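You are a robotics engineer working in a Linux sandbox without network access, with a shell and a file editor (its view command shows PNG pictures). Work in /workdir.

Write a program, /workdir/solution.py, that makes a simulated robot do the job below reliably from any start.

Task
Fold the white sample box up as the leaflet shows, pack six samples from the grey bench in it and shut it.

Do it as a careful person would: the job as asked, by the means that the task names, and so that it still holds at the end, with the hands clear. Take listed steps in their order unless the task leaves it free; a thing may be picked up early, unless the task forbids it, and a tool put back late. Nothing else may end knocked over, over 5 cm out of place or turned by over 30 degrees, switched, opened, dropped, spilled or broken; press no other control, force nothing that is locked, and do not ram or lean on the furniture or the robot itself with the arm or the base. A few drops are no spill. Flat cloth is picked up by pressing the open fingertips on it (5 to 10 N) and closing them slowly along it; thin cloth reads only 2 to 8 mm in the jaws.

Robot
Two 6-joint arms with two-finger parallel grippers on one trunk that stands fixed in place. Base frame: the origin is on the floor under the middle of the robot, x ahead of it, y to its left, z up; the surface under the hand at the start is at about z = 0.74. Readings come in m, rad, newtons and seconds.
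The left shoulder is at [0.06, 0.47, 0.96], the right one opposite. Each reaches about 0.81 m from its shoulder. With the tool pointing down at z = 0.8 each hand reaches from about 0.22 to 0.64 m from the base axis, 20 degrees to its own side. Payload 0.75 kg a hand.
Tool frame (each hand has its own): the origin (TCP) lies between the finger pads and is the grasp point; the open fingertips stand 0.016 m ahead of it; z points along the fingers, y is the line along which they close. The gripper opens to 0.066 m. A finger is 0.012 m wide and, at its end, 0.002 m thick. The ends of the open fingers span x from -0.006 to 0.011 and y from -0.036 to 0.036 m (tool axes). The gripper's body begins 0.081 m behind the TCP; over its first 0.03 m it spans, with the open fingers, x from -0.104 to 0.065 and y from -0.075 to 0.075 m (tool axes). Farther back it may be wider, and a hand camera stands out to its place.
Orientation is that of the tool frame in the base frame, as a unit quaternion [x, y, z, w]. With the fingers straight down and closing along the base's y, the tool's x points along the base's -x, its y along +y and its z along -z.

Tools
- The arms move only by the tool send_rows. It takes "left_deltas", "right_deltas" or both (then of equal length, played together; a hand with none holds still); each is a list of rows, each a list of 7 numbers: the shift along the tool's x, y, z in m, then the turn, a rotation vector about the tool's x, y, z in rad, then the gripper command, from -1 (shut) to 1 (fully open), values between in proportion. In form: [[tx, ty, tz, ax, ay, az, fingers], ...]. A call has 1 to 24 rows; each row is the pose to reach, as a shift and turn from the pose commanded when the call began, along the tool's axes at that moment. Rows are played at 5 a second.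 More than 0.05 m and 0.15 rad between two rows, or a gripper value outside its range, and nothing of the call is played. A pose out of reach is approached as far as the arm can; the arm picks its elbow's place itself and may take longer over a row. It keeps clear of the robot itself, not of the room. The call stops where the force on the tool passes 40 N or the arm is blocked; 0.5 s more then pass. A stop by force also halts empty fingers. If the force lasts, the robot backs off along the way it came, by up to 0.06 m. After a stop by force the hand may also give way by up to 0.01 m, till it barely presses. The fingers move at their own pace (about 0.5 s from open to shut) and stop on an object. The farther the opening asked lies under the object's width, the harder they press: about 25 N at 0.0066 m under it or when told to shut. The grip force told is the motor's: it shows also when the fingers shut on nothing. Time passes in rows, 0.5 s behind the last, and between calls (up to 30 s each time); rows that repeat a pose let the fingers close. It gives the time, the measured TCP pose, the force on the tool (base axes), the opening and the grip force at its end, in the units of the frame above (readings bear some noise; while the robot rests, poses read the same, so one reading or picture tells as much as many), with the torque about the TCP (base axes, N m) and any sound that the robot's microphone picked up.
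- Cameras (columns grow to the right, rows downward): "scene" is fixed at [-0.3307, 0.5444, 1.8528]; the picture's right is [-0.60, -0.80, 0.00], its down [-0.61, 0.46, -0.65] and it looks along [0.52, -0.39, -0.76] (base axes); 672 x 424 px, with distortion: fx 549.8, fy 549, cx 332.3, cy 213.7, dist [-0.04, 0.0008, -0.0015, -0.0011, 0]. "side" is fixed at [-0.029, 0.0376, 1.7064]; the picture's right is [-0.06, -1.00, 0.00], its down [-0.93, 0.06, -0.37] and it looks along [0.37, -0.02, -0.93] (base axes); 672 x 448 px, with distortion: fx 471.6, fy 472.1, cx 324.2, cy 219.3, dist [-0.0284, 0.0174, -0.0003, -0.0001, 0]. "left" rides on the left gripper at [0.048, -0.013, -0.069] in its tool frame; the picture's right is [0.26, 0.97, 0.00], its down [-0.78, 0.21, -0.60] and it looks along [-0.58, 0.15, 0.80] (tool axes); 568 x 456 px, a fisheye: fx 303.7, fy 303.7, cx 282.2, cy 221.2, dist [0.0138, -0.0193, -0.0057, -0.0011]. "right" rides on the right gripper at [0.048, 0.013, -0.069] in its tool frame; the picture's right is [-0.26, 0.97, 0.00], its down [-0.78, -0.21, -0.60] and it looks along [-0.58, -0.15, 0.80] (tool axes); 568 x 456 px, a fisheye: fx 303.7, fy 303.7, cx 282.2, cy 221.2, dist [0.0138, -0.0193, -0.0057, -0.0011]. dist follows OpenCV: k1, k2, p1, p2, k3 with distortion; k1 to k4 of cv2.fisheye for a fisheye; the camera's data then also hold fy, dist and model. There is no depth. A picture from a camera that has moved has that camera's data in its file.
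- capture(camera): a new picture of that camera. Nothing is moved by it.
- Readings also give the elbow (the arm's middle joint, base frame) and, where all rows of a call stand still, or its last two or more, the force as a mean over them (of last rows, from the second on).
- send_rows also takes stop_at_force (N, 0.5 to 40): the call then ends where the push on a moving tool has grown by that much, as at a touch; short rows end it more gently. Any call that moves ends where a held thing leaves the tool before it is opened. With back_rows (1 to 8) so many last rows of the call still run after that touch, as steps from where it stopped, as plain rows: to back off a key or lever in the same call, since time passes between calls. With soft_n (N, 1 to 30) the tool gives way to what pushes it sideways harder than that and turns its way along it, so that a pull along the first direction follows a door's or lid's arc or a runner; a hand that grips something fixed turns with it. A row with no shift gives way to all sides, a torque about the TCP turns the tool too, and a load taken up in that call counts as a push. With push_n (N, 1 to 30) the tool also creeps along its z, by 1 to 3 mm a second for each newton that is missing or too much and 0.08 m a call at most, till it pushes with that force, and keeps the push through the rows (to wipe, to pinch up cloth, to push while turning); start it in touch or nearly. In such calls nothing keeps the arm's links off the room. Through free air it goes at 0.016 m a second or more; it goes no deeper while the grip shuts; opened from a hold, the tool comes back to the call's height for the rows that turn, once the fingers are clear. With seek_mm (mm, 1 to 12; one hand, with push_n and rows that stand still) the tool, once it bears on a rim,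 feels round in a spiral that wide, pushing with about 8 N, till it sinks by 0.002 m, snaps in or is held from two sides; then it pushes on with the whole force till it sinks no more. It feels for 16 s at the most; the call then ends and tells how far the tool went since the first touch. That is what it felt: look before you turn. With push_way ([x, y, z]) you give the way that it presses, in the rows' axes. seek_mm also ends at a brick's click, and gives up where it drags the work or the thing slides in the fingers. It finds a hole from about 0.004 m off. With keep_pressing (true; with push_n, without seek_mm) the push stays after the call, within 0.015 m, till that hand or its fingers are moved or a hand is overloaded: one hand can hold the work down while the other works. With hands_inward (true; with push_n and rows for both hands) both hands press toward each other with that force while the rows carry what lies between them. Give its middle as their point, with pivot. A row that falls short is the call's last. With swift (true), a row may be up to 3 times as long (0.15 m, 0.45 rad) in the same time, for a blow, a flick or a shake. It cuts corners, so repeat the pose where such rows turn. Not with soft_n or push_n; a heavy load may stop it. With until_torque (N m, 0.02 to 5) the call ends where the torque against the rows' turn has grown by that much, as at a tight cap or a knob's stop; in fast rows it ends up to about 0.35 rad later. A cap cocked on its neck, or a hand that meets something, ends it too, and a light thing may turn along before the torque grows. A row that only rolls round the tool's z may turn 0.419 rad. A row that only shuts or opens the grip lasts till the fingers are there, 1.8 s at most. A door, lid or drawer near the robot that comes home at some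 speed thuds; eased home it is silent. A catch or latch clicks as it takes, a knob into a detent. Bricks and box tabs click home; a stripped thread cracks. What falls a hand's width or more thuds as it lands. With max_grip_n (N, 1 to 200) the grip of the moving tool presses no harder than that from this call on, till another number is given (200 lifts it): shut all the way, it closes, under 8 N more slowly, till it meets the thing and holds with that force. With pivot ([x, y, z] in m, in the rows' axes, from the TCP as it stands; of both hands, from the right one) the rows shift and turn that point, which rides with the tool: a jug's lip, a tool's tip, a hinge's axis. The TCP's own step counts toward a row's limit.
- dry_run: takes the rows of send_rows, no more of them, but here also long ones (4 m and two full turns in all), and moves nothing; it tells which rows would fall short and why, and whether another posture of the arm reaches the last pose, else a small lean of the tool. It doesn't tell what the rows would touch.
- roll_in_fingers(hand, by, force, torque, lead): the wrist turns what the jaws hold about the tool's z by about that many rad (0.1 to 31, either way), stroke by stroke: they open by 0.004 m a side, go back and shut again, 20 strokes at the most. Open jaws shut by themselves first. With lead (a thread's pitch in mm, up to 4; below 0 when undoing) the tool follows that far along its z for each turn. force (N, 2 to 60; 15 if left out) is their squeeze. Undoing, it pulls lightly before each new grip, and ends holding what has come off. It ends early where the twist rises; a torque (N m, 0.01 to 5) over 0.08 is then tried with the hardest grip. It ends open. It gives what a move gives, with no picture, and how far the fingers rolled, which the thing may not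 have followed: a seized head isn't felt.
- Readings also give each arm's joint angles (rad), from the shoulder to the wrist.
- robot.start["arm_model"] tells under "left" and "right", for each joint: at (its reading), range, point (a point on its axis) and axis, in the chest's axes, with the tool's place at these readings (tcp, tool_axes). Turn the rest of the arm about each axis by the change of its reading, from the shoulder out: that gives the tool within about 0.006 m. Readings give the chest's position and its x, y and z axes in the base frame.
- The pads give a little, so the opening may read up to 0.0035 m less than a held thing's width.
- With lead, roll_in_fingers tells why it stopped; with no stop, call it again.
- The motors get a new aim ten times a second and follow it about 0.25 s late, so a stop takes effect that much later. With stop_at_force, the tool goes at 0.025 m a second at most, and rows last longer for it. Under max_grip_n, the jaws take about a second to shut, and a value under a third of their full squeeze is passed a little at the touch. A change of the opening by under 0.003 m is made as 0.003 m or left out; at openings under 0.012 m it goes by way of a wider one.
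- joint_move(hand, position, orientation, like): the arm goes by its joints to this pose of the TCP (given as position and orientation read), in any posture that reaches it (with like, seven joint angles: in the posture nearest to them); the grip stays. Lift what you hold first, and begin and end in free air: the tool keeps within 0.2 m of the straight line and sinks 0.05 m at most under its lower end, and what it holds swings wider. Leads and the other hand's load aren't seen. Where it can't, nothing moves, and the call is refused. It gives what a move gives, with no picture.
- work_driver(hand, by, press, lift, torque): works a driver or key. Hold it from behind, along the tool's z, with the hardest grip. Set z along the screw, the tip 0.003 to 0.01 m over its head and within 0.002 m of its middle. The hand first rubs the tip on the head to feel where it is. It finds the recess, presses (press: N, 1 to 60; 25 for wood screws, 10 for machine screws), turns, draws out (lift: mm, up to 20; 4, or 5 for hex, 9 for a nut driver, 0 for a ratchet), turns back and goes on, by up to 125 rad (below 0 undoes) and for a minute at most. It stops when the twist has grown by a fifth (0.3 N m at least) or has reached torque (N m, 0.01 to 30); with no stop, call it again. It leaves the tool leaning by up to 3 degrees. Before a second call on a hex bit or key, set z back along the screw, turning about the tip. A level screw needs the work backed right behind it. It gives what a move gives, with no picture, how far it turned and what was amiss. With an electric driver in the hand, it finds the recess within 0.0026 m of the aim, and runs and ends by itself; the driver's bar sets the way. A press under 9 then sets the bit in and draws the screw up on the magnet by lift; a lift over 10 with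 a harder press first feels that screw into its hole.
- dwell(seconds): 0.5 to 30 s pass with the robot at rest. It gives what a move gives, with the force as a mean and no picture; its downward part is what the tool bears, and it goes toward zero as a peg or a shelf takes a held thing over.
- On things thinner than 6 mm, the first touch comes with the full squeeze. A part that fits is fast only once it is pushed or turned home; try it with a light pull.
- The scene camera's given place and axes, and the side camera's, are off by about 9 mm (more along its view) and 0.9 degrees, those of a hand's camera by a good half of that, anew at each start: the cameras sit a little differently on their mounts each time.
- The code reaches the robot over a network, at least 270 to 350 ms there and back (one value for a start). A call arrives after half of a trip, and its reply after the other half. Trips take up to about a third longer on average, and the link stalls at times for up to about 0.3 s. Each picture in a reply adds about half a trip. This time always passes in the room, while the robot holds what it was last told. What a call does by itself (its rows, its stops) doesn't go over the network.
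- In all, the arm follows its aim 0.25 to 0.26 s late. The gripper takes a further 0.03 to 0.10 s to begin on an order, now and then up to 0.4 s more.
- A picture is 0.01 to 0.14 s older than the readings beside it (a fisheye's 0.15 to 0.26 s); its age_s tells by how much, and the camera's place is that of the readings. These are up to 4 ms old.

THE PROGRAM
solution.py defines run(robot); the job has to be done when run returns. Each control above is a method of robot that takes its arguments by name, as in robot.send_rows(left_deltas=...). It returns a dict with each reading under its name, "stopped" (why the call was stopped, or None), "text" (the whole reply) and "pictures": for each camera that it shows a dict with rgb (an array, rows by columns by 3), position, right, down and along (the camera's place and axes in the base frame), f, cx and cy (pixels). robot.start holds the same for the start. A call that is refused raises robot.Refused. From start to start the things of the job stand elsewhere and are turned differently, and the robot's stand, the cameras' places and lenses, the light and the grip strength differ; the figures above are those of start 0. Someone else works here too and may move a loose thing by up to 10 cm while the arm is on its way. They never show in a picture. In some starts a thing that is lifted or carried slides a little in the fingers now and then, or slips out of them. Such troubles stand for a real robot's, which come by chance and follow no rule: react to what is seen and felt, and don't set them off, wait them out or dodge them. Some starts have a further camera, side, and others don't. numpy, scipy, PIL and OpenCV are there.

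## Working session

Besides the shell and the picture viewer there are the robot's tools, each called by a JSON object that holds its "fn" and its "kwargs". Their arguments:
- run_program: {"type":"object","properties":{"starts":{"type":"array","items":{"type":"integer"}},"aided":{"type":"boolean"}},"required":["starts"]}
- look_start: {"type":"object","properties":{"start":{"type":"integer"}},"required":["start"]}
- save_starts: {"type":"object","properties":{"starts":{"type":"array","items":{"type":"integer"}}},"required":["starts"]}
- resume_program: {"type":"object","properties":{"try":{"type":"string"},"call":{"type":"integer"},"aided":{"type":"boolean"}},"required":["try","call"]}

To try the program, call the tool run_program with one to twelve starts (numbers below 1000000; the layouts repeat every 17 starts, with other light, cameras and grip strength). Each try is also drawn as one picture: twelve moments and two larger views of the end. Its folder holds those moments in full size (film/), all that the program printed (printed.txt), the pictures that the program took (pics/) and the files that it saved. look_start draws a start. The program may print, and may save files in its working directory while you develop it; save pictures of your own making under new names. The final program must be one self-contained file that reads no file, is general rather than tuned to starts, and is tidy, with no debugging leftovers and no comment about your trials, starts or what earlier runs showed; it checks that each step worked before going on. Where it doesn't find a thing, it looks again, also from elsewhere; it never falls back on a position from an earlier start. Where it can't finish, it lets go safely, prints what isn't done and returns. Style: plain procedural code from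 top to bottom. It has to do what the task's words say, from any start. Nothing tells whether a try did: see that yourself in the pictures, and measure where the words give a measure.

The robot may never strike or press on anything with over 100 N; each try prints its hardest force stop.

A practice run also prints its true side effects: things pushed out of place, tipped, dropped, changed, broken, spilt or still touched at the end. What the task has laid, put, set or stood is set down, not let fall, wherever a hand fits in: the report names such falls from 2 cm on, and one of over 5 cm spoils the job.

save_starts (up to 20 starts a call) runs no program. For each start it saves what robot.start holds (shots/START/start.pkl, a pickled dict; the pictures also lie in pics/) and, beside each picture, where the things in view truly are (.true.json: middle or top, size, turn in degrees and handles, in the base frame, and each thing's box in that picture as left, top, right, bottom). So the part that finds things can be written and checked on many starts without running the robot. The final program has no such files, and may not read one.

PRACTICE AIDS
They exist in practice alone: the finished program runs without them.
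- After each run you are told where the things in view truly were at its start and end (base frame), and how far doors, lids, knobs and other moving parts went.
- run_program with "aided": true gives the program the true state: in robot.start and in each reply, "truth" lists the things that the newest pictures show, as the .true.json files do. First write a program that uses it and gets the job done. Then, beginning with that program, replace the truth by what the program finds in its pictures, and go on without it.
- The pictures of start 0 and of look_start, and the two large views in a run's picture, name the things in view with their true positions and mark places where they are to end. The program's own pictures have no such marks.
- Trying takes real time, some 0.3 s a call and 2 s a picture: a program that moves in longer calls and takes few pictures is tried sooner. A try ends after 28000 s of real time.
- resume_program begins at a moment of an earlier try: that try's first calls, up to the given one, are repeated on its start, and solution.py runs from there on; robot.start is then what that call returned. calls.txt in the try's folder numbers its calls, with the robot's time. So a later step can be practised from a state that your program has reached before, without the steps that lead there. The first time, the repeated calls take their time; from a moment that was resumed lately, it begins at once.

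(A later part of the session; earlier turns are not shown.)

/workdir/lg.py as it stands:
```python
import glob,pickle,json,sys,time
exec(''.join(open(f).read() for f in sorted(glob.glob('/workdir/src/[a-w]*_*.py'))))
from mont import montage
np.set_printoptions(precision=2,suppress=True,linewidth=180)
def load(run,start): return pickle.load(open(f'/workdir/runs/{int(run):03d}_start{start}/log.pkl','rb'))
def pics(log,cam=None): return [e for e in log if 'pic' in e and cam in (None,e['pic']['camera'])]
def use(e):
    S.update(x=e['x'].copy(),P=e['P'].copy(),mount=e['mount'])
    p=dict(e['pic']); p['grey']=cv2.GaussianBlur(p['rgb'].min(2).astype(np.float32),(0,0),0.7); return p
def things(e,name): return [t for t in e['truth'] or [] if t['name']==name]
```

```bash
cd /workdir && cat src/d_job.py src/x_dev.py; cat exp.py; cat off.py
```

```text
# ---------------------------------------------------------------- looking

def look(camera):
    """Take a picture and bring the estimate into line with it."""
    pic = picture(camera)
    result = fit(pic, box_edges, card_step, (12, 8, 5, 3, 3), best_guess(pic))
    if result["good"].sum() > 30:
        accept(result)
    return pic


def on_box(x, y, z=0):
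    return put(box_pose(), np.array([x, y, z]) * MM)


def box_way(x, y, z=0):
    return box_pose()[:3, :3] @ unit([x, y, z])


def own_side(hand):
    return np.sign(SHOULDER[hand][1])


def withdraw(hand):
    travel(hand, pose_at([0.33, 0.33 * own_side(hand), 0.98], -Z, Y))


def survey():
    """Find the blank, and learn from it where the hands and cameras truly are."""
    pics = [prepare(name, pic) for name, pic in S["robot"].start["pictures"].items()]
    for pic in pics:
        if pic["camera"] in HANDS:
            accept(fit(pic, finger_edges, finger_step, (20, 12, 6, 3, 3), noise=1))
    S["x"][SLOT["box"]] = [0, 0, 0, 0.4, 0.2, 0]
    search_box(pics, range(-60, 61, 4))
    for hand in HANDS:
        swing(hand, where(hand))
    withdraw("right")
    for target, along, closing in (((0, 0), (0, 0, -1), Y), ((0, 30), (0, -0.3, -1), X), ((-20, 20), (0.4, 0, -1), X + Y), ((0, 0), (0, -0.2, -1), Y - X)):
        travel("left", view_pose("left", on_box(*target), 0.21, along, closing))
        look("left")
    withdraw("left")
    for along, closing in (((0.3, 0.6, -1), Y - X), ((0.2, 0.7, -1), Y), ((0.3, 0.4, -1), 0.3 * Y - X)):
        travel("right", view_pose("right", on_box(0, -110), 0.25, along, closing))
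        look("right")


# ---------------------------------------------------------------- samples

BODY = np.array([(x, y, z) for z, xs, ys in ((-76, (-22, 22), (-75, 75)), (-69, (65,), (-25, 25)), (-85, (-104,), (-22, 22)))
                 for x in xs for y in ys]) * MM


def room_gap(T):
    """How far the hand's body keeps from the robot's platform and from the leaflet."""
    x, y, z = put(T, BODY).T
    return min(np.maximum(x - 0.18, z - 0.83).min(), np.maximum(0.585 + 0.55 * (z - BENCH) - x, -0.12 - y).min())


def reach_slack(hand, T):
    q = solve(hand, T, None)
    return slack(q) - 20 * np.linalg.norm(true_tool(hand, q)[:3, 3] - T[:3, 3])


def find_samples():
    """All six samples, from as many views as it takes."""
    found = []
    for x, y in ((0.44, -0.12), (0.53, -0.33), (0.54, -0.06), (0.36, -0.08), (0.4, -0.33), (0.62, -0.2), (0.44, 0.02), (0.3, -0.2)):
        target = np.array([x, y, BENCH])
        outward = unit((target - SHOULDER["right"]) * [1, 1, 0])
        travel("right", view_pose("right", target, 0.3, -Z + 0.1 * outward, np.cross(Z, outward)), JAW)
        for T in samples_in(picture("right")):
            found = [F for F in found if np.linalg.norm(F[:3, 3] - T[:3, 3]) > 0.035] + [T]
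        if len(found) == 6:
            return found
    raise Stuck(f"I see {len(found)} samples, not six")


def sample_grip(sample, others):
    """The handiest grip on a sample, as a pose in its frame; None if it is out of reach."""
    best, grip = 0, None
    for yaw in (0, 90, 180, 270):
        for lean in range(-30, 31, 10):
            for roll in (-8, 0, 8):
                R = turn(Z, yaw) @ turn(X, lean) @ turn(Y, roll)
                G = pose_at(Z * 0.008, -R[:, 2], R[:, 0])
                T = sample @ G
                fingers = put(T, [TIP + Y * 0.037, TIP - Y * 0.037])
                free = min([(abs(put(inv(O), fingers))[:, :2] - SAMPLE[:2] / 2).max(1).min() for O in others], default=1)
                score = 100 - abs(lean) / 2 - 2 * abs(roll) - 20 * (yaw % 180 > 0) - 5000 * max(0, 0.01 - free) - 40 * (T[0, 0] > 0)
                if score > best and room_gap(T) > 0.015 and reach_slack("right", T) > 0.08:
                    best, grip = score, G
    return grip


def see_sample(sample):
    """The sample nearest to where this one was, in a new picture; None if there is none about."""
    seen = [T for T in samples_in(picture("right")) if np.linalg.norm(T[:3, 3] - sample[:3, 3]) < 0.03]
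    if seen:
        return seen[0] if seen[0][:3, 0] @ sample[:3, 0] > 0 else seen[0] @ frame(turn(Z, 180))


def holding():
    return 0.038 < S["reply"]["right_width"] < 0.06 and S["reply"]["right_grasp_force"] > 5


def pick(sample, others):
    """Take a sample with the right hand. Gives the grip, or None if that failed."""
    grip = sample_grip(sample, others)
    if grip is None:
        towards = unit((SHOULDER["right"] - sample[:3, 3]) * [1, 1, 0])
        T = pose_at(sample[:3, 3] + Z * (SAMPLE[2] + 0.004), -towards - Z, np.cross(-towards, -Z))
        travel("right", shifted(T, Z * 0.015), 0.016)
        slide({"right": T}, frame(p=towards * 0.08), 7)
        return None
    travel("right", shifted(sample @ grip, Z * 0.06), JAW, 0.07)
    sample = see_sample(sample)
    if sample is None:
        return None
    T = sample @ grip
    rows = [row(P) for P in between(meant("right"), shifted(T, Z * 0.025), 0.015) + between(shifted(T, Z * 0.025), T, 0.008)]
    play({"right": rows + [row(T)] + [row(T, 0)] * 4})
    if holding():
        return grip
    play({"right": [row(meant("right"), JAW)] * 2})


def set_down(T, height):
    """Carry the held sample to a tool pose and let go. False if it was lost on the way."""
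    travel("right", shifted(T, Z * 0.012), height=height)
    held, width = holding(), S["reply"]["right_width"]
    if held:
        play({"right": [row(shifted(T, Z * 0.005)), row(T), row(T, force=-3 * Z), row(T, force=-3 * Z)] + [row(T, min(JAW, width + 0.01))] * 3})
    return held


def clear_bench():
    """Put the samples aside, so that the box can come to where both hands reach it."""
    samples = find_samples()
    spots = [frame(turn(Z, 0), [x, y, BENCH]) for y in (-0.375, -0.295) for x in (0.59, 0.51, 0.43, 0.35)]
    for _ in range(20):
        samples.sort(key=lambda T: np.linalg.norm(T[:3, 3] - [0.4, -0.35, BENCH]))
        todo = [T for T in samples if T[1, 3] > -0.28]
        if not todo:
            return
        sample, others = todo[0], [T for T in samples if T is not todo[0]]
        grip = pick(sample, others)
        if grip is not None:
            places = [spot @ frame(turn(Z, yaw)) for spot in spots for yaw in (0, 180, 90, 270)
                      if all(np.linalg.norm(spot[:3, 3] - T[:3, 3]) > 0.072 for T in others)]
            place = next(P for P in places if reach_slack("right", P @ grip) > 0.1 and (P @ grip)[0, 0] < 0.5)
            if set_down(place @ grip, 0.045):
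                samples = others + [place]
                continue
        samples = find_samples()
    raise Stuck("the samples could not be put aside")


# ---------------------------------------------------------------- holding and sliding the box

def slide(poses, motion, press):
    """Press fingertips on something, {hand: pose}, and carry them through a motion along the bench."""
    count = max(len(between(T, motion @ T, 0.012, 2.5)) for T in poses.values())
    paths = {}
    for hand, A in poses.items():
        B = motion @ A
        way = unit(B[:3, 3] - A[:3, 3])
        rows = [row(blend(meant(hand), A, t)) for t in (0.3, 0.55, 0.75, 0.9, 1)] + [row(A, force=-Z * press * k) for k in (0.5, 1, 1)]
        rows += [row(blend(A, B, t), force=(0.4 * way - Z) * press) for t in np.linspace(0, 1, count + 1)[1:]]
        paths[hand] = rows + [row(B, force=-Z * press)] * 2 + [row(shifted(B, Z * up)) for up in (0, 0.01, 0.025)]
    play(paths)


def pin_pose(hand, x, y, lean, height=3):
    side = own_side(hand)
    return pose_at(on_box(x, y, height + 5 * np.sin(np.radians(lean))), turn(box_way(-side, 0), lean) @ -Z, box_way(side, 0))


def pin(hand, x, y, lean=30, press=18, height=3, opening=0.06, stalk=-1):
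    """Hold the card down with both fingertips."""
    travel(hand, shifted(flipped(pin_pose(hand, x, y, lean, height), stalk * own_side(hand) * Y), Z * 0.02), opening)
    look(hand)
    T = flipped(pin_pose(hand, x, y, lean, height), stalk * own_side(hand) * Y)
    play({hand: [row(P) for P in between(meant(hand), T, 0.006)] + [row(T, force=-Z * press * k) for k in (0.3, 0.6, 1)]})
    S["pins"][hand] = S["aim"][hand], 2 * S["opening"][hand] / JAW - 1


def unpin(hand):
    del S["pins"][hand]
    T = meant(hand)
    play({hand: [row(T, force=-Z * 8), row(T)] + [row(shifted(T, Z * up)) for up in (0.008, 0.02)]})


def shift_box(hand, x, y):
    """Slide the box square to the robot, with its base's middle at x, y. Turning it takes both hands."""
    for _ in range(6):
        travel(hand, shifted(pin_pose(hand, 0, 0, 20), Z * 0.04), JAW)
        look(hand)
        centre, askew = on_box(0, 0), abs(S["x"][SLOT["box"]][2]) > np.radians(2.5)
        if not askew and np.linalg.norm(centre[:2] - [x, y]) < 0.008:
            return
        if askew and centre[1] < 0.115:
            poses = {"left": pin_pose("left", 0, 190, 15), "right": pin_pose("right", 0, -10, 30)}
            for each, T in poses.items():
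                travel(each, shifted(T, Z * 0.03), JAW)
            goal = frame(p=[x, y, BENCH])
        else:
            poses = {hand: pin_pose(hand, 0, 0, 20)}
            goal = frame(box_pose()[:3, :3], [min(x, centre[0]) if askew else x, y, BENCH])
        slide(poses, goal @ inv(box_pose()), 10)
        S["x"][SLOT["box"]] = [0, 0, rotvec(goal[:3, :3])[2], *goal[:2, 3], 0]
        forget_box(0.008, 3)
        for each in set(poses) - {hand}:
            withdraw(each)
    raise Stuck("the box would not slide")


# ---------------------------------------------------------------- flaps that lie flat

# name: the crease's point to work at, the way out to the free edge, the flap's depth
FLAPS = {"left side": ((-96.5, 40), (-1, 0), 45), "right side": ((96.5, 40), (1, 0), 45), "front wall": ((0, -81.5), (0, -1), 94),
         "left lid wing": ((-92.5, 245), (-1, 0), 36.2), "right lid wing": ((92.5, 245), (1, 0), 36.2), "lid flap": ((40, 279.5), (0, 1), 36.1)}


def ray(out, degrees):
    """The direction that many degrees up and over from `out`."""
    return out * np.cos(np.radians(degrees)) + Z * np.sin(np.radians(degrees))


def set_fold(name, degrees, spread):
    S["x"][fold_slot(name)] = np.radians(degrees)
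    loosen(fold_slot(name), np.radians(spread))


def rub_up(hand, name, hinge, top, back, stalk, lean=0, follow=0.6, grip=4):
    """Carry a flap's edge up about a crease by `top` degrees, and down again to `back`. True if it held.

    The jaws shut with little force, so that one fingertip bears steadily on the edge."""
    point, way, depth = FLAPS[name]
    width = 0.048

    def rub(angle, opening=0.0, lift=0.0, down=0.0):
        out, pivot, slope = box_way(*way), on_box(*hinge, 1.5), fold_angles()[name]
        tip = on_box(*point, 1.5) + (ray(out, slope) * depth + ray(out, slope - 90) * 1.5) * MM
        tip[2] = max(tip[2] - 0.008, BENCH + (0.1 + 5 * np.sin(np.radians(lean))) * MM) + lift * MM
        force = (ray(out, angle + 90) * min(angle / 12, 1) * 0.25 / ((tip - pivot) @ out) - ray(out, angle) * 5) * (opening == 0)
        tip, R = put(about(pivot, np.cross(out, Z), angle), tip), turn(np.cross(out, Z), follow * angle)
        T = flipped(finger_at(tip, R @ turn(box_way(-own_side(hand), 0), lean) @ ray(out, 263), R @ -out, width), stalk)
        return row(T, opening, force - Z * down, tip)

    wide = width + 0.008
    travel(hand, *rub(0, wide, 30)[:2], height=0.06)
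    look(hand)
    hover = rub(0, wide, 5)[0]
    move(hand, hover, step=0.01)
    settle(hand, hover)
    flat = fold_angles()[name] < 5
    play({hand: [rub(0, wide, 2), rub(0, wide)] + [rub(0, wide, down=2 * flat)] * 2})
    play({hand: [rub(0, down=2 * flat)] * 4}, max_grip_n=grip)
    if flat:
        play({hand: [rub(0, down=down) for down in (10, 20, 20)]})
    tell("pressed", hand)
    play({hand: [rub(0, down=down * flat) for down in (10, 4, 0)] + [rub(angle) for angle in np.linspace(0, top / 3, 7)[1:]]})
    tell("third", hand)
    if S["reply"][hand + "_width"] > 0.004:
        play({hand: [rub(angle) for angle in np.linspace(top / 3, top, 9)[1:]]})
    held = S["reply"][hand + "_width"] > 0.004
    tell(f"rub {top}", hand)
    if held:
        play({hand: [rub(angle) for angle in np.linspace(top, back, 10)[1:]]})
    T = meant(hand)
    play({hand: [row(T, JAW)] * 3 + [row(shifted(T, Z * 0.02))]}, max_grip_n=200)
    tell("rest", hand)
    return held


def press_over(hand, name, stalk, top, press):
    """Push a started flap over with the inner face of one finger."""
    point, way, depth = FLAPS[name]
    opening = 0.05

    def push(angle, force=0.0, gap=0.0):
        out, origin = box_way(*way), on_box(*point, 1.5)
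        reach = np.interp(angle, [70, 100], [min(12, depth * np.sin(np.radians(first)) - 0.5), 11])
        tip = origin + (ray(out, angle) * depth + ray(out, angle - 90) * 1.5 - ray(out, max(angle, 85)) * reach + out * gap) * MM
        T = flipped(finger_at(tip, ray(out, np.interp(angle, [30, 90], [262, 268])), -out, opening), stalk)
        return row(T, opening, ray(out, np.interp(angle, [15, 40, 60, 180], [175, 150, 155, 270])) * force, tip)

    first = fold_angles()[name]
    travel(hand, shifted(push(first, gap=5)[0], Z * 0.04), opening)
    look(hand)
    first = fold_angles()[name]
    rows = [row(P) for P in between(meant(hand), push(first, gap=5)[0], 0.01)] + [push(first, gap=5), push(first, gap=2)]
    play({hand: rows + [push(first, 3), push(first, 6)]})
    tell("touch", hand)
    play({hand: [push(angle, 7) for angle in np.arange(first, 90, 6)]})
    tell("upright", hand)
    play({hand: [push(angle, 5) for angle in np.linspace(90, 135, 10)]})
    play({hand: [push(angle, np.interp(angle, [135, top], [5, press])) for angle in [*np.linspace(141, top, 6), top, top]]})
    tell(f"over {top}", hand)
    rest = 0.6 * (top - 13)
    play({hand: [push(angle, 5 * (angle - rest) / (top - rest)) for angle in np.linspace(top, rest - 10, 10)]})
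    set_fold(name, rest, 8)
    forget_box(0.001, 0.5)
    move(hand, shifted(meant(hand), Z * 0.04), step=0.015)
    tell("rest", hand)


# ---------------------------------------------------------------- ears and the double front wall

# corners of the last 28 mm of a finger
FINGER = np.array([(3.5 + way * (5 + 0.34 * back), -thick, 16 - back) for back in (0, 28) for way in (-1, 1) for thick in (0.087 * back, 1.5 + 0.45 * back)]) * MM


def on_panel(name, point, **changes):
    """A point of the flat blank (mm) on this panel, and the panel's axes, with some folds at other angles."""
    T = panel_frames(box_pose(), dict(fold_angles(), **{key.replace("_", " "): angle for key, angle in changes.items()}))[name]
    return put(T, np.array(point) * MM), T[:3, :3]


def sweep_ear(hand, name, top=160, stalk=-1):
    """Swing an ear in with one fingertip, low down, so that the side stays as it is."""
    across, along = (1 if "right" in name else -1), (1 if "back" in name else -1)
    opening, fingers = 0.05, turn(box_way(-own_side(hand), 0), 22) @ -Z
< truncated lines 327-329 >
...e: angle})
        T = finger_at(spot, fingers, box_way(-across, 0), opening)
        corners = put(T, FINGER - Y * opening / 2)
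        return row(flipped(shifted(T, -axes[:, 2] * (((corners - spot) @ axes[:, 2]).max() + gap)), stalk * own_side(hand) * Y), opening, axes[:, 2] * force)

    travel(hand, shifted(push(fold_angles()[name], gap=0.02)[0], Z * 0.045), opening)
    look(hand)
    first = fold_angles()[name]
    rows = [row(P) for P in between(meant(hand), push(first, gap=0.02)[0], 0.012)] + [push(first, gap=0.01)]
    play({hand: rows + [push(angle, 1.5) for angle in np.arange(first, 60, 8)]})
    tell(f"{name} 60", hand)
    play({hand: [push(angle, 1.5) for angle in np.linspace(60, top, 12)] + [push(top, 1.5)]})
    tell(f"{name} {top}", hand)
    play({hand: [push(angle) for angle in np.linspace(top, 85, 5)] + [row(shifted(push(75)[0], Z * up)) for up in (0.015, 0.04)]})
    set_fold(name, 0.6 * (top - 13), 8)
    tell("rest", hand)


def roll_front(hand):
    """Raise the front wall and roll the inner wall over the ears with the leading finger, till the jaws pinch both."""
    out = box_way(0, -1)
    outside = on_box(0, -83.5) @ out

    def push(front, roll, force=0.0, gap=0.0, pinch=0.0):
        angle, top = front + roll, np.clip(roll - 13, roll / 2, 90)
        edge, axes = on_panel("inner wall", (0, -175.5, 0), front_wall=front, wall_top=top, inner_wall=roll - top)
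        lean = np.interp(angle, [30, 90], [32, 0])
        slope = max(angle, 114 - lean)
        reach = min(0.01, (edge[2] - BENCH - 0.003) / max(0.1, np.sin(np.radians(min(slope, 90)))))
        tip = edge - ray(out, slope) * reach + out * gap - axes[:, 2] * np.interp(angle, [180, 240], [0.001, 0])
        opening = np.clip(outside - tip @ out + np.interp(angle, [150, 180, 210], [0.015, 0.006, 0]) - pinch, 0, JAW) * (angle > 130)
        T = flipped(finger_at(tip, ray(out, 270 - lean), out, opening), X)
        return row(T, opening, ray(out, 180 + front - np.interp(angle, [30, 90], [30, 0])) * force, tip)

    def along(*stops):
        return [push(*stop, 4) for a, b in zip(stops, stops[1:]) for stop in np.linspace(a, b, int(np.ptp([sum(a), sum(b)]) / 6) + 2)[1:]]

    angles = fold_angles()
    front, roll = angles["front wall"], angles["wall top"] + angles["inner wall"]
    travel(hand, shifted(push(front, roll, gap=0.008)[0], Z * 0.03), 0)
    look(hand)
    angles = fold_angles()
    front, roll = angles["front wall"], angles["wall top"] + angles["inner wall"]
    rows = [row(P) for P in between(meant(hand), push(front, roll, gap=0.008)[0], 0.008)] + [push(front, roll, gap=gap) for gap in (0.008, 0.004, 0)]
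    play({hand: rows + [push(front, roll, 4)] + along((front, roll), (35, 22))})
    tell("scooped", hand)
    play({hand: along((35, 22), (40, 60), (50, 85), (70, 85), (87, 85), (89, 110), (90, 135))})
    tell("rolled", hand)
    checkpoint("rolled")



def latch(hand):
    """Pinch the double wall together and tilt the hand, so that the tabs ride over the base into their slots."""
    out = box_way(0, -1)

    def pinch(width, tilt, height, opening=None, force=3):
        T = flipped(finger_at(on_box(0, -83.5, height), ray(out, 270 - tilt), -out, width * MM), X)
        return row(T, width * MM if opening is None else opening, -out * force)

    for _ in range(4):
        play({hand: [pinch(*p) for p in ((33, -2, 24), (31, -4, 19), (29, -6, 14), (28, -8, 10), (28, -8, 10))]})
        play({hand: [pinch(width, tilt, 13, 0) for width, tilt in ((24, -8), (20, -8), (18, -8), (15, -4), (13, 0), (11, 4), (11, 4))]})
        tell("pinched", hand)
        if S["reply"][hand + "_width"] < 0.012:
            break
    play({hand: [pinch(11, tilt, 13, 0) for tilt in (0, -4, -8)] + [pinch(11, -4, 16, 0.025, 0)] * 3})
    move(hand, shifted(meant(hand), Z * 0.06), step=0.015)
    for name in ("front wall", "wall top", "inner wall", "left side", "right side", "left front ear", "right front ear"):
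        set_fold(name, 90, 2)
    tell("latched", hand)


import pickle
np.set_printoptions(precision=1, suppress=True, linewidth=200)
LOG = []
RESUME = None
FROM = None
TR = {}
SHOWN = {}


def truth(reply=None):
    for t in (reply or S["reply"]).get("truth", []):
        if t["name"].startswith("white sample box"):
            TR[t["name"][17:] or "base"] = dict(t, clock=S["reply"]["clock"])
    return TR


def true_angles():
    return {n: t["now"] for n, t in truth().items() if "now" in t}


def tell(label, hand=None, names=()):
    if OFFLINE:
        return OFFLINE(label)
    t = truth()
    if "base" not in t:
        return print(f"{S['reply']['clock']:.0f}s {label}")
    b = t["base"]
    s = f"{S['reply']['clock']:.0f}s {label}: box {b['centre'][0]*1000:.0f},{b['centre'][1]*1000:.0f},{b['yaw']:.0f}" + (f" t{b['tilt']}" if b["tilt"] else "") + " " + " ".join(
        "".join(w[0] for w in n.split()) + ("" if v["clock"] == S["reply"]["clock"] else "?") + f"={v['now']:.0f}" for n, v in t.items() if "now" in v and (abs(v["now"] - SHOWN.get(n, 0)) > 1.4 or n in names) and not SHOWN.update({n: v["now"]}))
    fmt = lambda v, d=1: ",".join(f"{x:.{d}f}" for x in v)
    for h in ([hand] if isinstance(hand, str) else hand or []):
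        B = inv(box_pose())
        s += f" |{h[0]} {fmt(put(B @ where(h), TIP) * 1000, 0)} lag {fmt((put(B @ where(h), TIP) - put(B @ meant(h), TIP)) * 1000)} w{S['reply'][h + '_width'] * 1000:.1f} g{S['reply'][h + '_grasp_force']:.0f} F{fmt(np.array(S['reply'][h + '_force']) @ B[:3, :3].T, 0)}"
    print(s)


_note = note
def note(reply):
    _note(reply)
    for line in reply["text"].split("\n"):
        if line and not line.startswith(("left_", "right_", "chest", "clock", "left joints", "right joints", "stops so far")):
            print("   ##", line[:200])
    if ABORT and (reply["stopped"] and "left the tool" not in reply["stopped"] or any("out of reach" in k for k in reply)):
        tell("STOP", HANDS)
        raise RuntimeError("stop")
    LOG.append(dict(r={k: v for k, v in reply.items() if k != "pictures"}, q=dict(S["q"]), aim=dict(S["aim"]), goal=dict(S["goal"])))
    return reply


_picture = picture
def picture(name):
    reply = S["robot"].capture(camera=name)
    truth(reply)
    if CHEAT:
        b = TR.get("base")
        if b and any(t["name"] == "white sample box" for t in reply["truth"]):
            e = S["x"][SLOT["box"]]
            if abs(e[3:5] - b["centre"][:2]).max() > 0.0012 or abs(np.degrees(e[2]) - b["yaw"]) > 0.8:
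                e[2:5] = np.radians(b["yaw"]), *b["centre"][:2]
            i = np.arange(116, 119)
            S["P"][i] = 0; S["P"][:, i] = 0; S["P"][i, i] = np.square([0.005, 0.0005, 0.0005])
        for n, a in true_angles().items():
            if n in FOLDS:
                i = fold_slot(n)
                if any(t["name"] == "white sample box " + n for t in reply["truth"]):
                    S["x"][i] = np.radians(a); S["P"][i] = 0; S["P"][:, i] = 0; S["P"][i, i] = 1e-4
    pic = prepare(name, reply["pictures"][name])
    LOG.append(dict(pic={k: v for k, v in pic.items() if k != "grey"}, x=S["x"].copy(), P=S["P"].copy(), truth=reply.get("truth"), mount=S["mount"], clock=S["reply"]["clock"]))
    return pic


def dump():
    pickle.dump(LOG, open("log.pkl", "wb"))


def cheat(*names):
    for n, a in true_angles().items():
        if n in FOLDS and (n in names or not names) and TR[n]["clock"] == S["reply"]["clock"]:
            S["x"][fold_slot(n)] = np.radians(a)


_look = look
def look(camera):
    pic = _look(camera)
    t = truth().get("base")
    if t and not OFFLINE:
        e = S["x"][SLOT["box"]]
        f = fold_angles()
        bad = " ".join("".join(w[0] for w in n.split()) + f"{f[n]:.0f}/{v:.0f}" for n, v in true_angles().items() if n in f and abs(f[n] - v) > 3)
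        d = (e[3:5] - t["centre"][:2]) * 1000
        if bad or abs(d).max() > 2.5 or VERBOSE:
            print(f"   look {camera} err {d[0]:.0f},{d[1]:.0f},{np.degrees(e[2]) - t['yaw']:.1f} {bad}")
        if abs(d).max() > 12 and ABORT:
            raise RuntimeError("look error")
    return pic


OFFLINE = VERBOSE = CHEAT = False
ABORT = True


class Counting:
    def __init__(self, robot):
        self.robot, self.start, self.Refused = robot, robot.start, robot.Refused

    def __getattr__(self, name):
        def call(**kw):
            CALLS[0] += 1
            return getattr(self.robot, name)(**kw)
        return call


CALLS = [0]
CKPT = {}


def checkpoint(label):
    CKPT[label] = (CALLS[0], pickle.dumps({k: v for k, v in S.items() if k != "robot"}), pickle.dumps(TR))
    print("ckpt", label, CALLS[0])


def restore(robot):
    import base64, zlib
    CALLS[0], state, tr = pickle.loads(zlib.decompress(base64.b64decode(RESUME)))
    S.update(pickle.loads(state), robot=robot)
    TR.update(pickle.loads(tr))
    S.setdefault('pins', {}); S.setdefault('adrift', set(HANDS))


def run(robot):
    robot = Counting(robot)
    try:
        if RESUME:
            restore(robot)
        experiment(robot)
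    finally:
        checkpoint('end')
        dump()
        pickle.dump(CKPT, open("ckpt.pkl", "wb"))


CENTRES = np.array([(.417,.175),(.374,.135),(.465,.236),(.448,.249),(.448,.206),(.485,.177),(.41,.166),(.389,.145),(.353,.279),(.435,.215),(.404,.239),(.48,.226),(.533,.207),(.498,.181),(.397,.266),(.396,.194),(.404,.22)])


def layout(robot):
    return int(np.linalg.norm(CENTRES - truth(robot.start)["base"]["centre"][:2], axis=1).argmin())


def two_tips(a, b, xdir):
    y = unit(b - a)
    return pose_at((a + b) / 2, np.cross(xdir, y), y), np.linalg.norm(b - a)


def tip_on(hand, panel, out):
    """Trailing fingertip's inner corner in the panel's flat frame (true angles)."""
    a = dict(fold_angles(), **{n: v for n, v in true_angles().items() if n in FOLDS})
    T, w = where(hand), S["reply"][hand + "_width"]
    p = max((put(T, TIP + Y * k * w / 2) for k in (-1, 1)), key=lambda p: p @ out)
    return put(inv(panel_frames(box_pose(), a)[panel]), p) * 1000, (p[2] - BENCH) * 1000


CHEAT = True


def experiment(robot):
    FLAPS["left lid wing"] = ((-92.5, 215), (-1, 0), 36.2)
    FLAPS["right lid wing"] = ((92.5, 230), (1, 0), 36.2)
    if FROM == "pinned":
        for _ in range(3):
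            if rub_up("left", "right lid wing", (-92.5, 0), 35, 1, Y): break
        unpin("right")
        set_fold("left lid wing", 12, 4)
        checkpoint("first")
    if FROM in ("pinned", "first"):
        pin("left", 89, 215, 30, 22, opening=0)
        for _ in range(3):
            if rub_up("right", "left lid wing", (92.5, 0), 35, 1, Y, 30, 0): break
        set_fold("right lid wing", 12, 4)
        unpin("left")
        checkpoint("second")
    FLAPS["left lid wing"] = ((-92.5, 245), (-1, 0), 36.2)
    FLAPS["right lid wing"] = ((92.5, 245), (1, 0), 36.2)
    withdraw("left")
    pin("right", 0, 152, 36, 25, opening=0.05, stalk=1)
    for name in ("left lid wing", "right lid wing"):
        press_over("left", name, Y, 165, 6)
    picture("scene")


def offline(robot):
    global FROM
    FROM = "pinned"
    S["x"][SLOT["box"]] = [0, 0, 0, 0.41, -0.10, 0]
    withdraw("left"); withdraw("right")
    for name in ("front wall", "wall top", "inner wall", "left side", "right side", "left front ear", "right front ear", "left back ear", "right back ear"):
        set_fold(name, 90 - 14 * ("back" in name), 2)
    pin("right", -89, 225, 35, 22, opening=0)
    S["fakehold"] = 1
    experiment(robot)
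# offline kinematic check: python3 off.py  (runs offline(robot) of exp.py against a perfectly tracking fake robot)
import glob,pickle,sys
from scipy.spatial import cKDTree
exec(''.join(open(f).read() for f in sorted(glob.glob('src/[a-x]*_*.py')))+open(sys.argv[1] if len(sys.argv)>1 else 'exp.py').read())
def boxpts(x,y,z,d=10):
    g=[np.linspace(a,b,max(2,int((b-a)/d)+1)) for a,b in (x,y,z)]
    return np.stack(np.meshgrid(*g),-1).reshape(-1,3)
BODYP=np.r_[boxpts((-22,22),(-75,75),(-103,-76)),boxpts((-104,-60),(-22,22),(-125,-85)),boxpts((-60,30),(-30,30),(-200,-103),15),boxpts((38,65),(-22,22),(-80,-59))]*MM
def fingers(w):
    P=[]
    for z in np.linspace(8,-76,15):
        d=16-z; hx=min(28,5+d*0.34); t=min(28,1.5+d*0.45)
        P+=[(3.5*(d<30)+sx*hx,s*(w*500+y),z) for s in(-1,1) for sx in(-1,0,1) for y in (d*0.087,t)]
    return np.array(P)*MM
W={}; QUIET=len(sys.argv)<3
class Fake:
    Refused=Exception
    def __init__(s):
        s.start=pickle.load(open('shots/7/start.pkl','rb')); s.n=0; s.t=0
    def reply(s):
        r={'stopped':None,'text':'','clock':s.t}
        for h in HANDS:
            q=S['goal'][h]; r[h+'_joint angles']=np.insert(q,2,0); r[h+'_position']=told(h,q)[:3,3]; r[h+'_width']=max(S['opening'][h],0.045 if S.get('fakehold') else 0); r[h+'_grasp_force']=20
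        return r
    def send_rows(s,**k):
        for h in HANDS:
            rows=k.get(h+'_deltas')
            if rows:
                s.t+=len(rows)*.2+.9; prev=np.eye(4)
                for r in rows:
                    T=frame(spin(r[3:6]),r[:3]); d=inv(prev)@T; prev=T
                    if np.linalg.norm(d[:3,3])>.05 or np.linalg.norm(rotvec(d[:3,:3]))>.15: print('!!! STEP',h,np.linalg.norm(d[:3,3]),np.linalg.norm(rotvec(d[:3,:3])))
        return s.reply()
    def joint_move(s,**k): return s.reply()
    def dwell(s,**k): return s.reply()
def low(k,v,extra=''):
    if v<W.get(k,(9,))[0]: W[k]=(v,extra)
def cloud(h,T,w): return put(T,np.r_[BODYP,fingers(w)])
_play=play
def play(paths,**o):
    for h,path in paths.items():
        oh=HANDS[h=='left']; tree=cKDTree(cloud(oh,meant(oh),S['opening'][oh])); w=S['opening'][h]; q=S['goal'][h]
        fr=panel_frames(box_pose(),fold_angles())
        bp=cKDTree(np.concatenate([put(fr[n],RIM_PLACE[RIM_PANEL==i]) for i,n in enumerate(NAMES)]))
        for T,op,wr in path:
            w=w if op is None else op; q=solve(h,T,q); qq=q+GIVE*SIGN[h]*[wr@twists(F)[:,:3]@ax for F,ax in zip(chain(h,q),AXES)]; j=np.minimum(qq-LOW,HIGH-qq)
            low('slack',j.min(),f'{h[0]}{j.argmin()+1}'); low('pitch',abs(q[4]),h[0]); low('miss',-np.linalg.norm(true_tool(h,q)[:3,3]-T[:3,3]),h[0])
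            B=put(T,BODYP); low('bench',B[:,2].min()-BENCH,h[0]); low('room',room_gap(T),h[0]); low('hands',tree.query(cloud(h,T,w))[0].min()); low('box',bp.query(B)[0].min(),h[0]); low('fing',bp.query(put(T,fingers(w)[36:]))[0].min(),h[0])
    return _play(paths,**o)
_travel=travel
def travel(*a,**k):
    OFFLINE('..',True); _travel(*a,**k); OFFLINE('travel',True)
def OFFLINE(label,quiet=False):
    if QUIET and W and W['slack'][0]>0.15 and W['hands'][0]>0.02 and min(W[k][0] for k in ('bench','room','box'))>0.012 and W['fing'][0]>0.003 and W['miss'][0]>-0.001: W.clear()
    if W: print(f"{S['robot'].t:4.0f} {label:12s}",' '.join(f"{k} {v*(1 if k in('slack','pitch') else 1000):.{2 if k in('slack','pitch') else 0}f}{e}" for k,(v,e) in W.items()))
    W.clear()
checkpoint=picture=look=lambda c:None
settle=lambda *a,**k:None
r=Fake(); begin(r)
for h in HANDS: S['aim'][h]=told(h,S['q'][h])
offline(r)
```

```bash
cd /workdir && cat src/b_see.py src/bb_find.py; sed -n 322,332p src/d_job.py; cat ov.py mont.py
```

```text
# ---------------------------------------------------------------- cameras

def given_pose(pic):
    axes = np.array([pic["right"], pic["down"], pic["along"]]).T
    return frame(Rotation.from_matrix(axes).as_matrix(), pic["position"])


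def project(pic, eye, points):
    """Pixels of base-frame points; NaN outside the lens's field."""
    c, k = put(inv(eye), points), pic["dist"]
    r = np.hypot(c[..., 0], c[..., 1]) + 1e-12
    angle = np.arctan2(r, c[..., 2])
    if pic["model"] == "fisheye":
        scale = np.where(angle < 1.03, angle * np.polyval([k[3], k[2], k[1], k[0], 1], angle ** 2) / r, np.nan)
        x, y = c[..., 0] * scale, c[..., 1] * scale
    else:
        depth = np.where(angle < 0.95, c[..., 2], np.nan)
        a, b = c[..., 0] / depth, c[..., 1] / depth
        r2 = a * a + b * b
        scale = np.polyval([k[4], k[1], k[0], 1], r2)
        x = a * scale + 2 * k[2] * a * b + k[3] * (r2 + 2 * a * a)
        y = b * scale + k[2] * (r2 + 2 * b * b) + 2 * k[3] * a * b
    return np.stack([pic["f"] * x + pic["cx"], pic["fy"] * y + pic["cy"]], -1)


def pixel_slopes(pic, eye, points):
    """Pixels of points, and their change per metre along each base axis."""
    pixels = project(pic, eye, points)
    return pixels, np.stack([project(pic, eye, points + 1e-5 * a) - pixels for a in np.eye(3)], -1) / 1e-5


def sample(image, pixels):
    return ndimage.map_coordinates(image, np.nan_to_num(pixels[..., ::-1], nan=-9).T, order=1, cval=np.nan).T


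# ---------------------------------------------------------------- one estimate of arms, cameras and box

SLOT = {"left": slice(0, 48), "right": slice(48, 96), "scene": slice(96, 102), "side": slice(102, 108),
        "jitter": slice(108, 114), "box": slice(114, 120), "folds": slice(120, 134)}
FINGER_EDGES = np.array([[[8.7, 0.1, 16], [13.6, 10.5, -8.2]], [[-1.7, 0, 16], [6.6, 0.1, 16]],
                         [[-19.9, 5.3, -37.2], [-1.7, 0, 16]]]) * MM


def begin_estimate():
    arm = np.tile(np.r_[np.full(3, 0.006), np.full(3, 0.0012)], (8, 1))
    arm[:6, :3] += 0.04 * np.array(AXES)
    arm[0] += [0.008, 0.008, 0, 0.003, 0.003, 0.003]
    arm[7] = [0.008] * 3 + [0.0035] * 3
    fixed = [0.015] * 3 + [0.01] * 3
    spread = np.r_[arm.ravel(), arm.ravel(), fixed, fixed, np.zeros(6), 1e-4, 1e-4, 0.05, 0.02, 0.02, 1e-4, np.full(14, 0.002)]
    S["x"], S["P"] = np.zeros(len(spread)), np.diag(spread ** 2)


def loosen(index, spread):
    """Let some entries of the estimate have changed by about this much."""
    index = np.atleast_1d(np.arange(len(S["x"]))[index])
    S["P"][index, index] += np.square(spread)


def fold_slot(name):
    return SLOT["folds"].start + FOLDS.index(name)


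def box_pose(x=None):
    e = (S["x"] if x is None else x)[SLOT["box"]]
    return frame(spin(Z * e[2]) @ spin([e[0], e[1], 0]), e[3:] + BENCH * Z)


def fold_angles(x=None):
    return dict(zip(FOLDS, np.degrees((S["x"] if x is None else x)[SLOT["folds"]])))


def true_tool(hand, q):
    return chain(hand, q, S["x"][SLOT[hand]])[-1]


def eye_of(pic, x):
    """The camera's true pose, and how each entry of the estimate moves it."""
    name, motion = pic["camera"], np.zeros((6, len(x)))
    e = x[SLOT[name]]
    if name in HANDS:
        frames = chain(name, pic["joints"], e)
        frames.append(frames[-1] @ S["mount"][name] @ small(e[42:]))
    else:
        frames = [given_pose(pic) @ small(e)]
    motion[:, SLOT[name]] = np.hstack([twists(T) for T in frames])
    motion[:, SLOT["jitter"]] = twists(frames[-1])
    return frames[-1] @ small(x[SLOT["jitter"]]), motion


def prepare(name, pic):
    pic = dict(pic, camera=name, grey=cv2.GaussianBlur(pic["rgb"].min(2).astype(np.float32), (0, 0), 0.7))
    pic["white"] = np.percentile(pic["grey"], 98)
    if name in HANDS:
        pic["joints"] = joints_for(name, given_pose(pic) @ inv(S["mount"][name]), S["q"][name])
        pic["width"] = S["reply"][name + "_width"]
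    return pic


def find_steps(pic, pixels, normals, reach, fits):
    """Along each normal, the offset of the strongest fall in brightness that `fits` (inner, outer level)."""
    offsets = np.arange(-np.max(reach) - 3, np.max(reach) + 3.01, 0.5)
    grey = sample(pic["grey"], pixels[:, None] + offsets[None, :, None] * normals[:, None]) / pic["white"]
    offsets = offsets[6:-6]
    fall = np.nan_to_num(grey[:, 4:-8] - grey[:, 8:-4])
    peaks = np.where(fits(grey[:, :-12], grey[:, 12:]) & (fall >= np.roll(fall, 1, 1)) & (fall > np.roll(fall, -1, 1)), fall, 0)
    peaks[:, [0, -1]] = 0
    peaks *= np.clip(1.0 - 0.6 * (offsets / np.reshape(reach, (-1, 1))) ** 2, 0, 1) * (abs(offsets) <= np.reshape(reach, (-1, 1)))
    k, i = peaks.argmax(1).clip(1, len(offsets) - 2), np.arange(len(pixels))
    a, b, c = fall[i, k - 1], fall[i, k], fall[i, k + 1]
    return offsets[k] + np.clip(0.25 * (a - c) / (a - 2 * b + c - 1e-9), -0.5, 0.5), peaks[i, k] > 0.04


def box_edges(pic, x):
    """The box's outline against the bench as the estimate x has it: pixels, normals, and their slopes by x."""
    eye, eye_motion = eye_of(pic, x)
    frames = panel_frames(box_pose(x), fold_angles(x))
    T = np.array([frames[name] for name in NAMES])[RIM_PANEL]
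    points = np.einsum("nij,nj->ni", T[:, :3, :3], RIM_PLACE) + T[:, :3, 3]
    outward, face = np.einsum("nij,nj->ni", T[:, :3, :3], RIM_NORMAL), T[:, :3, 2]
    sight = points - eye[:3, 3]
    across = unit(np.cross(sight, np.cross(outward, face)))
    across *= np.sign((across * outward).sum(1))[:, None]
    points = points + face * CARD / 2 * np.sign((across * face).sum(1))[:, None]
    distance = np.linalg.norm(sight, axis=1)
    beside = unit(points + across * np.maximum(3.5 * distance / pic["f"], 0.002)[:, None] - eye[:3, 3])
    keep = np.isinf(first_hit(frames, eye[:3, 3], beside)[0]) & np.isinf(first_hit(frames, eye[:3, 3], unit(points + across * 0.0008 - eye[:3, 3]))[0])
    pixels, slopes = pixel_slopes(pic, eye, points)
    height, width = pic["grey"].shape
    keep &= (pixels > 4).all(1) & (pixels < [width - 5, height - 5]).all(1)
    points, pixels, slopes, panel = points[keep], pixels[keep], slopes[keep], RIM_PANEL[keep]
    along = np.einsum("nij,nj->ni", slopes, np.cross(outward, face)[keep])
    normals = unit(along[:, ::-1] * [1, -1])
    normals *= np.sign(np.einsum("ni,nij,nj->n", normals, slopes, across[keep]))[:, None]
    pull = np.einsum("ni,nij->nj", normals, slopes)
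    wrench = np.c_[np.cross(points, pull), pull]
    J = -wrench @ eye_motion
    J[:, SLOT["box"]] = wrench @ np.c_[twists(frames["base"])[:, :3], twists(np.eye(4))[:, 3:]]
    for j, name in enumerate(FOLDS):
        point, axis = crease(name)
        axis = frames[name][:3, :3] @ axis
        J[:, fold_slot(name)] = wrench @ np.r_[axis, np.cross(put(frames[name], point), axis)] * CARRIES[panel, j]
    return pixels, normals, J, panel


def card_step(inner, outer):
    return (inner > 0.45) & (outer < 0.8 * inner) & (outer > 0.13)


def finger_edges(pic, x):
    """The outline of a hand's own fingertips in its camera."""
    name = pic["camera"]
    eye = S["mount"][name] @ small(x[SLOT[name]][42:])
    points, ways = [], []
    for side in (-1, 1):
        for (a, b), count in zip(FINGER_EDGES if pic["width"] > 0.01 else FINGER_EDGES[:1], (12, 5, 12)):
            for t in np.linspace(0.15, 0.9, count):
                points.append((a + (b - a) * t + Y * pic["width"] / 2) * [1, side, 1])
                ways.append((b - a) * [1, side, 1] * side)
    points = np.array(points)
    pixels, slopes = pixel_slopes(pic, eye, points)
    normals = unit(np.einsum("nij,nj->ni", slopes, ways)[:, ::-1] * [-1, 1])
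    pull = np.einsum("ni,nij->nj", normals, slopes)
    J = np.zeros((len(points), len(x)))
    J[:, SLOT[name].stop - 6:SLOT[name].stop] = -np.c_[np.cross(points, pull), pull] @ twists(eye)
    return pixels, normals, J, np.zeros(len(points), int)


def finger_step(inner, outer):
    return (outer < 0.4) & (inner > 1.6 * outer)


def fit(pic, edges, fits, reaches, guess=None, noise=0.8):
    """Match model edges with the picture, from coarse to fine. Gives the new estimate and what matched."""
    prior, P = S["x"].copy(), S["P"].copy()
    jitter = SLOT["jitter"]
    prior[jitter], P[jitter], P[:, jitter] = 0, 0, 0
    P[jitter, jitter] = np.diag(np.square([0.0015] * 3 + [0.0004] * 3))
    x = prior.copy() if guess is None else guess.copy()
    for reach in reaches:
        pixels, normals, J, panel = edges(pic, x)
        if len(pixels) < 8:
            return dict(x=prior, P=P, panel=panel, good=np.zeros(len(panel), bool), pixels=pixels)
        miss, found = find_steps(pic, pixels, normals, reach, fits)
        new = x
        for _ in range(4):
            weight = found / (1 + ((miss - J @ (new - x)) / (reach / (2 if new is x else 5))) ** 2) / max(noise, reach / 5) ** 2
            gain = np.linalg.solve(np.eye(len(x)) + P @ (J.T * weight) @ J, P)
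            new = prior + gain @ (J.T @ (weight * (miss + J @ (x - prior))))
        good = found & (abs(miss - J @ (new - x)) < 1.2)
        x = new
    return dict(x=x, P=(gain + gain.T) / 2, panel=panel, good=good, pixels=pixels)


def accept(result):
    S["x"], S["P"] = result["x"], result["P"]


def felt(hand, point, height):
    """Learn from a touch that this point of the tool is that high over the bench."""
    frames = chain(hand, S["q"][hand], S["x"][SLOT[hand]])
    at, J = put(frames[-1], point), np.zeros(len(S["x"]))
    J[SLOT[hand].start:SLOT[hand].stop - 6] = np.r_[np.cross(at, Z), Z] @ np.hstack([twists(T) for T in frames])
    gain = S["P"] @ J / (J @ S["P"] @ J + 0.0001 ** 2)
    S["x"], S["P"] = S["x"] + gain * (BENCH + height - at[2]), S["P"] - np.outer(gain, J @ S["P"])


def best_guess(pic, tries=1500):
    """Among estimates drawn from the uncertainty, the one whose outline best parts white from dark."""
    pixels, normals, J, _ = box_edges(pic, S["x"])
    if len(pixels) < 8:
        return S["x"]
    white = cv2.GaussianBlur(np.clip((pic["grey"] / pic["white"] - 0.45) / 0.25, 0, 1), (0, 0), 2)
    values, vectors = np.linalg.eigh(S["P"])
    draws = vectors * np.sqrt(values.clip(0)) @ np.random.default_rng(0).normal(size=(len(values), tries))
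    best = np.zeros(len(values))
    for scale in (1, 0.5, 0.25, 0.1):
        steps = best[:, None] + draws * scale * np.linspace(0, 1.2, tries)
        at = pixels[::2, None] + normals[::2, None] * (J[::2] @ steps)[..., None]
        edge = normals[::2, None] * 4
        best = steps[:, np.nansum(sample(white, at - edge) - sample(white, at + edge), 0).argmax()]
    return S["x"] + best


# ---------------------------------------------------------------- finding things

CELL = 0.002
GRID = np.stack(np.meshgrid(np.arange(0.05, 0.85, CELL), np.arange(-0.55, 0.75, CELL), indexing="ij"), -1)
SAMPLE = np.array([0.046, 0.056, 0.018])


def from_above(pic, image, height=0.0, coarse=1):
    """An image of this camera laid out on a level plane over the bench; zero where it isn't seen."""
    grid = GRID[::coarse, ::coarse]
    pixels = project(pic, eye_of(pic, S["x"])[0], np.dstack([grid, np.full(grid.shape[:2], BENCH + height)]))
    return cv2.remap(image.astype(np.float32), np.nan_to_num(pixels, nan=-9).astype(np.float32), None, cv2.INTER_LINEAR)


def search_box(pics, yaws):
    """Put the box where its shape covers most white and least grey in these pictures."""
    levels = [from_above(pic, np.interp(pic["grey"] / pic["white"], [0.15, 0.28, 0.5, 0.68], [0, -1, -1, 1]), coarse=3) for pic in pics]
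    centre, best = box_pose()[:3, 3], (-np.inf,)
    for yaw in yaws:
        frames, score = panel_frames(frame(turn(Z, yaw), centre), fold_angles()), 0
        for pic, level in zip(pics, levels):
            eye, shape = given_pose(pic)[:3, 3], np.zeros((141, 141), np.float32)
            for name in NAMES:
                corners = put(frames[name], np.c_[np.array(PANELS[name][3]) * MM, np.zeros(len(PANELS[name][3]))])
                shadow = eye + (corners - eye) * ((BENCH - eye[2]) / np.minimum(corners[:, 2:] - eye[2], -0.02))
                cv2.fillPoly(shape, [np.round((shadow - centre)[:, 1::-1] / (3 * CELL) + 70).astype(np.int32)], 1)
            ring = cv2.dilate(shape, np.ones((9, 9))) - shape
            score = score + cv2.filter2D(level, -1, shape - ring, borderType=cv2.BORDER_CONSTANT)
        score[GRID[::3, ::3, 0] > 0.63] = -np.inf
        cell = np.unravel_index(score.argmax(), score.shape)
        best = max(best, (score[cell], yaw, *GRID[::3, ::3][cell]))
    S["x"][SLOT["box"]] = [0, 0, np.radians(best[1]), best[2], best[3], 0]
    forget_box(0.015, 3)


def forget_box(shift, degrees):
    """The box may have slid and turned by about this much."""
    loosen(SLOT["box"], [0, 0, np.radians(degrees), shift, shift, 0])


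def wood_in(pic):
    """How much each pixel looks like wood rather than bench, card or robot, from 0 to 1."""
    colour = cv2.GaussianBlur(pic["rgb"].astype(np.float32), (0, 0), 0.8) + 8
    warmth = np.log(colour[..., 0] / colour[..., 2])
    lit = (pic["grey"] > 0.25 * pic["white"]) & (warmth < np.percentile(warmth, 70))
    return np.clip((warmth - np.median(warmth[lit]) - 0.2) / 0.2, 0, 1) * np.clip((colour[..., 0] - 26) / 8, 0, 1)


def samples_in(pic):
    """The labelled wooden blocks in a picture, as frames on the bench with x across their short side."""
    wood, area = wood_in(pic), np.s_[50:330, 30:400]
    top, foot = from_above(pic, wood, SAMPLE[2])[area], from_above(pic, wood)[area]
    bright = from_above(pic, pic["grey"], SAMPLE[2])[area]
    pale = np.clip((bright / (cv2.medianBlur(bright.astype(np.uint8), 61) + 10.0) - 0.9) / 0.5, 0, 1).astype(np.float32) * (1 - top)
    offsets = np.moveaxis(np.mgrid[-23:24, -23:24], 0, -1) * CELL
    best, yaws = np.zeros(top.shape), np.zeros(top.shape)
    for yaw in range(0, 360, 5):
        across, along = np.moveaxis(offsets @ turn(Z, yaw)[:2, :2], -1, 0)
        outside = np.maximum(abs(across) - SAMPLE[0] / 2, abs(along) - SAMPLE[1] / 2)
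        body, label, ring = (np.float32(mask / mask.sum()) for mask in (
            (outside < 0) & (along < 0.008), (abs(across) < 0.018) & (abs(along - 0.0165) < 0.006), (outside > 0) & (outside < 0.008)))
        score = cv2.filter2D(top, -1, body - 0.3 * label) - 1.3 * cv2.filter2D(np.minimum(top, foot), -1, ring)
        score *= np.sqrt(np.clip(cv2.filter2D(pale, -1, label - ring) / 0.6, 0, 1))
        yaws[score > best], best = yaw, np.maximum(best, score)
    best[(GRID[area][..., 0] > 0.64) & (GRID[area][..., 1] > -0.12)] = 0
    found = []
    while best.max() > 0.72:
        cell = np.unravel_index(best.argmax(), best.shape)
        found.append(frame(turn(Z, yaws[cell]), [*GRID[area][cell], BENCH]))
        best[np.linalg.norm(GRID[area] - GRID[area][cell], axis=2) < 0.052] = 0
    return found

def sweep_ear(hand, name, top=160, stalk=-1):
    """Swing an ear in with one fingertip, low down, so that the side stays as it is."""
    across, along = (1 if "right" in name else -1), (1 if "back" in name else -1)
    opening, fingers = 0.05, turn(box_way(-own_side(hand), 0), 22) @ -Z

    def push(angle, force=0.0, gap=0.0):
        spot, axes = on_panel(name, (across * 110, along * 123, 0), **{name: angle})
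        T = finger_at(spot, fingers, box_way(-across, 0), opening)
        corners = put(T, FINGER - Y * opening / 2)
        return row(flipped(shifted(T, -axes[:, 2] * (((corners - spot) @ axes[:, 2]).max() + gap)), stalk * own_side(hand) * Y), opening, axes[:, 2] * force)
# python3 ov.py RUN START idx... : model overlay (estimate after the look) on logged pictures
from lg import *
def draw(p,x,gamma=0.7,scale=1):
    im=(255*(p['rgb'][...,::-1]/255.)**gamma).astype(np.uint8).copy()
    eye=eye_of(p,x)[0]; fr=panel_frames(box_pose(x),fold_angles(x))
    T=np.array([fr[n] for n in NAMES])[RIM_PANEL]
    pts=np.einsum('nij,nj->ni',T[:,:3,:3],RIM_PLACE)+T[:,:3,3]
    d=pts-eye[:3,3]; vis=first_hit(fr,eye[:3,3],unit(d))[0]>np.linalg.norm(d,axis=1)-0.004
    for q,c,v in zip(project(p,eye,pts),RIM_CREASE,vis):
        if v and np.isfinite(q).all(): cv2.circle(im,tuple(np.round(q).astype(int).tolist()),1,(255,0,0) if c else (0,0,255),-1)
    return im
if __name__=='__main__':
    L=pics(load(sys.argv[1],sys.argv[2])); print(len(L),[e['pic']['camera'][0] for e in L])
    ims=[];lab=[]
    for i in map(int,sys.argv[3:]):
        p=use(L[i]); r=fit(p,box_edges,card_step,(12,8,5,3,3),best_guess(p))
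        print(i,r['good'].sum(),len(r['good']),r['x'][SLOT['box']][3:5]*1000,things(L[i],'white sample box')[0]['centre'] if things(L[i],'white sample box') else '')
        ims.append(draw(p,r['x'])); lab.append(str(i))
    montage(ims,2,1.0,labels=lab)
import sys,cv2,numpy as np,glob,os
def montage(files,cols=3,scale=1.0,out='tmp/a.png',gamma=1.0,labels=None):
    ims=[]
    for i,f in enumerate(files):
        im=cv2.imread(f) if isinstance(f,str) else f
        if gamma!=1: im=(255*(im/255.)**gamma).astype(np.uint8)
        im=cv2.resize(im,None,fx=scale,fy=scale,interpolation=cv2.INTER_AREA if scale<1 else cv2.INTER_CUBIC)
        lab=labels[i] if labels else (os.path.basename(f)[:-4] if isinstance(f,str) else '')
        cv2.putText(im,lab,(3,14),0,0.5,(0,255,255),1)
        ims.append(im)
    H=max(i.shape[0] for i in ims);W=max(i.shape[1] for i in ims)
    ims=[cv2.copyMakeBorder(i,0,H-i.shape[0],0,W-i.shape[1],cv2.BORDER_CONSTANT) for i in ims]
    while len(ims)%cols: ims.append(ims[0]*0)
    cv2.imwrite(out,np.vstack([np.hstack(ims[r:r+cols]) for r in range(0,len(ims),cols)]))
if __name__=='__main__':
    run=glob.glob(f'runs/{int(sys.argv[1]):03d}_*')[0]
    cols=int(sys.argv[2]);scale=float(sys.argv[3]);gamma=float(sys.argv[4])
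    files=[]
    for p in sys.argv[5:]:
        files+=sorted(glob.glob(f'{run}/pics/{p}*.png')) or sorted(glob.glob(f'{run}/{p}*.png'))
    montage(files,cols,scale,gamma=gamma)
```

```bash
cd /workdir && ls runs | tail -5; ls runs/047_start7 runs/047_start7/film runs/047_start7/pics | head -80; ls start0/pics
```

```text
043_start7
044_start7
045_start7
046_start7
047_start7
runs/047_start7:
calls.txt
ckpt.pkl
film
film.png
log.pkl
pics
printed.txt
solution.py

runs/047_start7/film:
00_586s.png
01_586s.png
02_618s.png
03_618s.png
04_652s.png
05_652s.png
06_688s.png
07_688s.png
08_720s.png
09_720s.png
10_720s.png
11_720s.png

runs/047_start7/pics:
325_left.json
325_left.png
341_left.json
341_left.png
344_right.json
344_right.png
360_right.json
360_right.png
363_left.json
363_left.png
372_left.json
372_left.png
379_scene.json
379_scene.png
000_left.json
000_left.png
000_right.json
000_right.png
000_scene.json
000_scene.png
000_side.json
000_side.png
```

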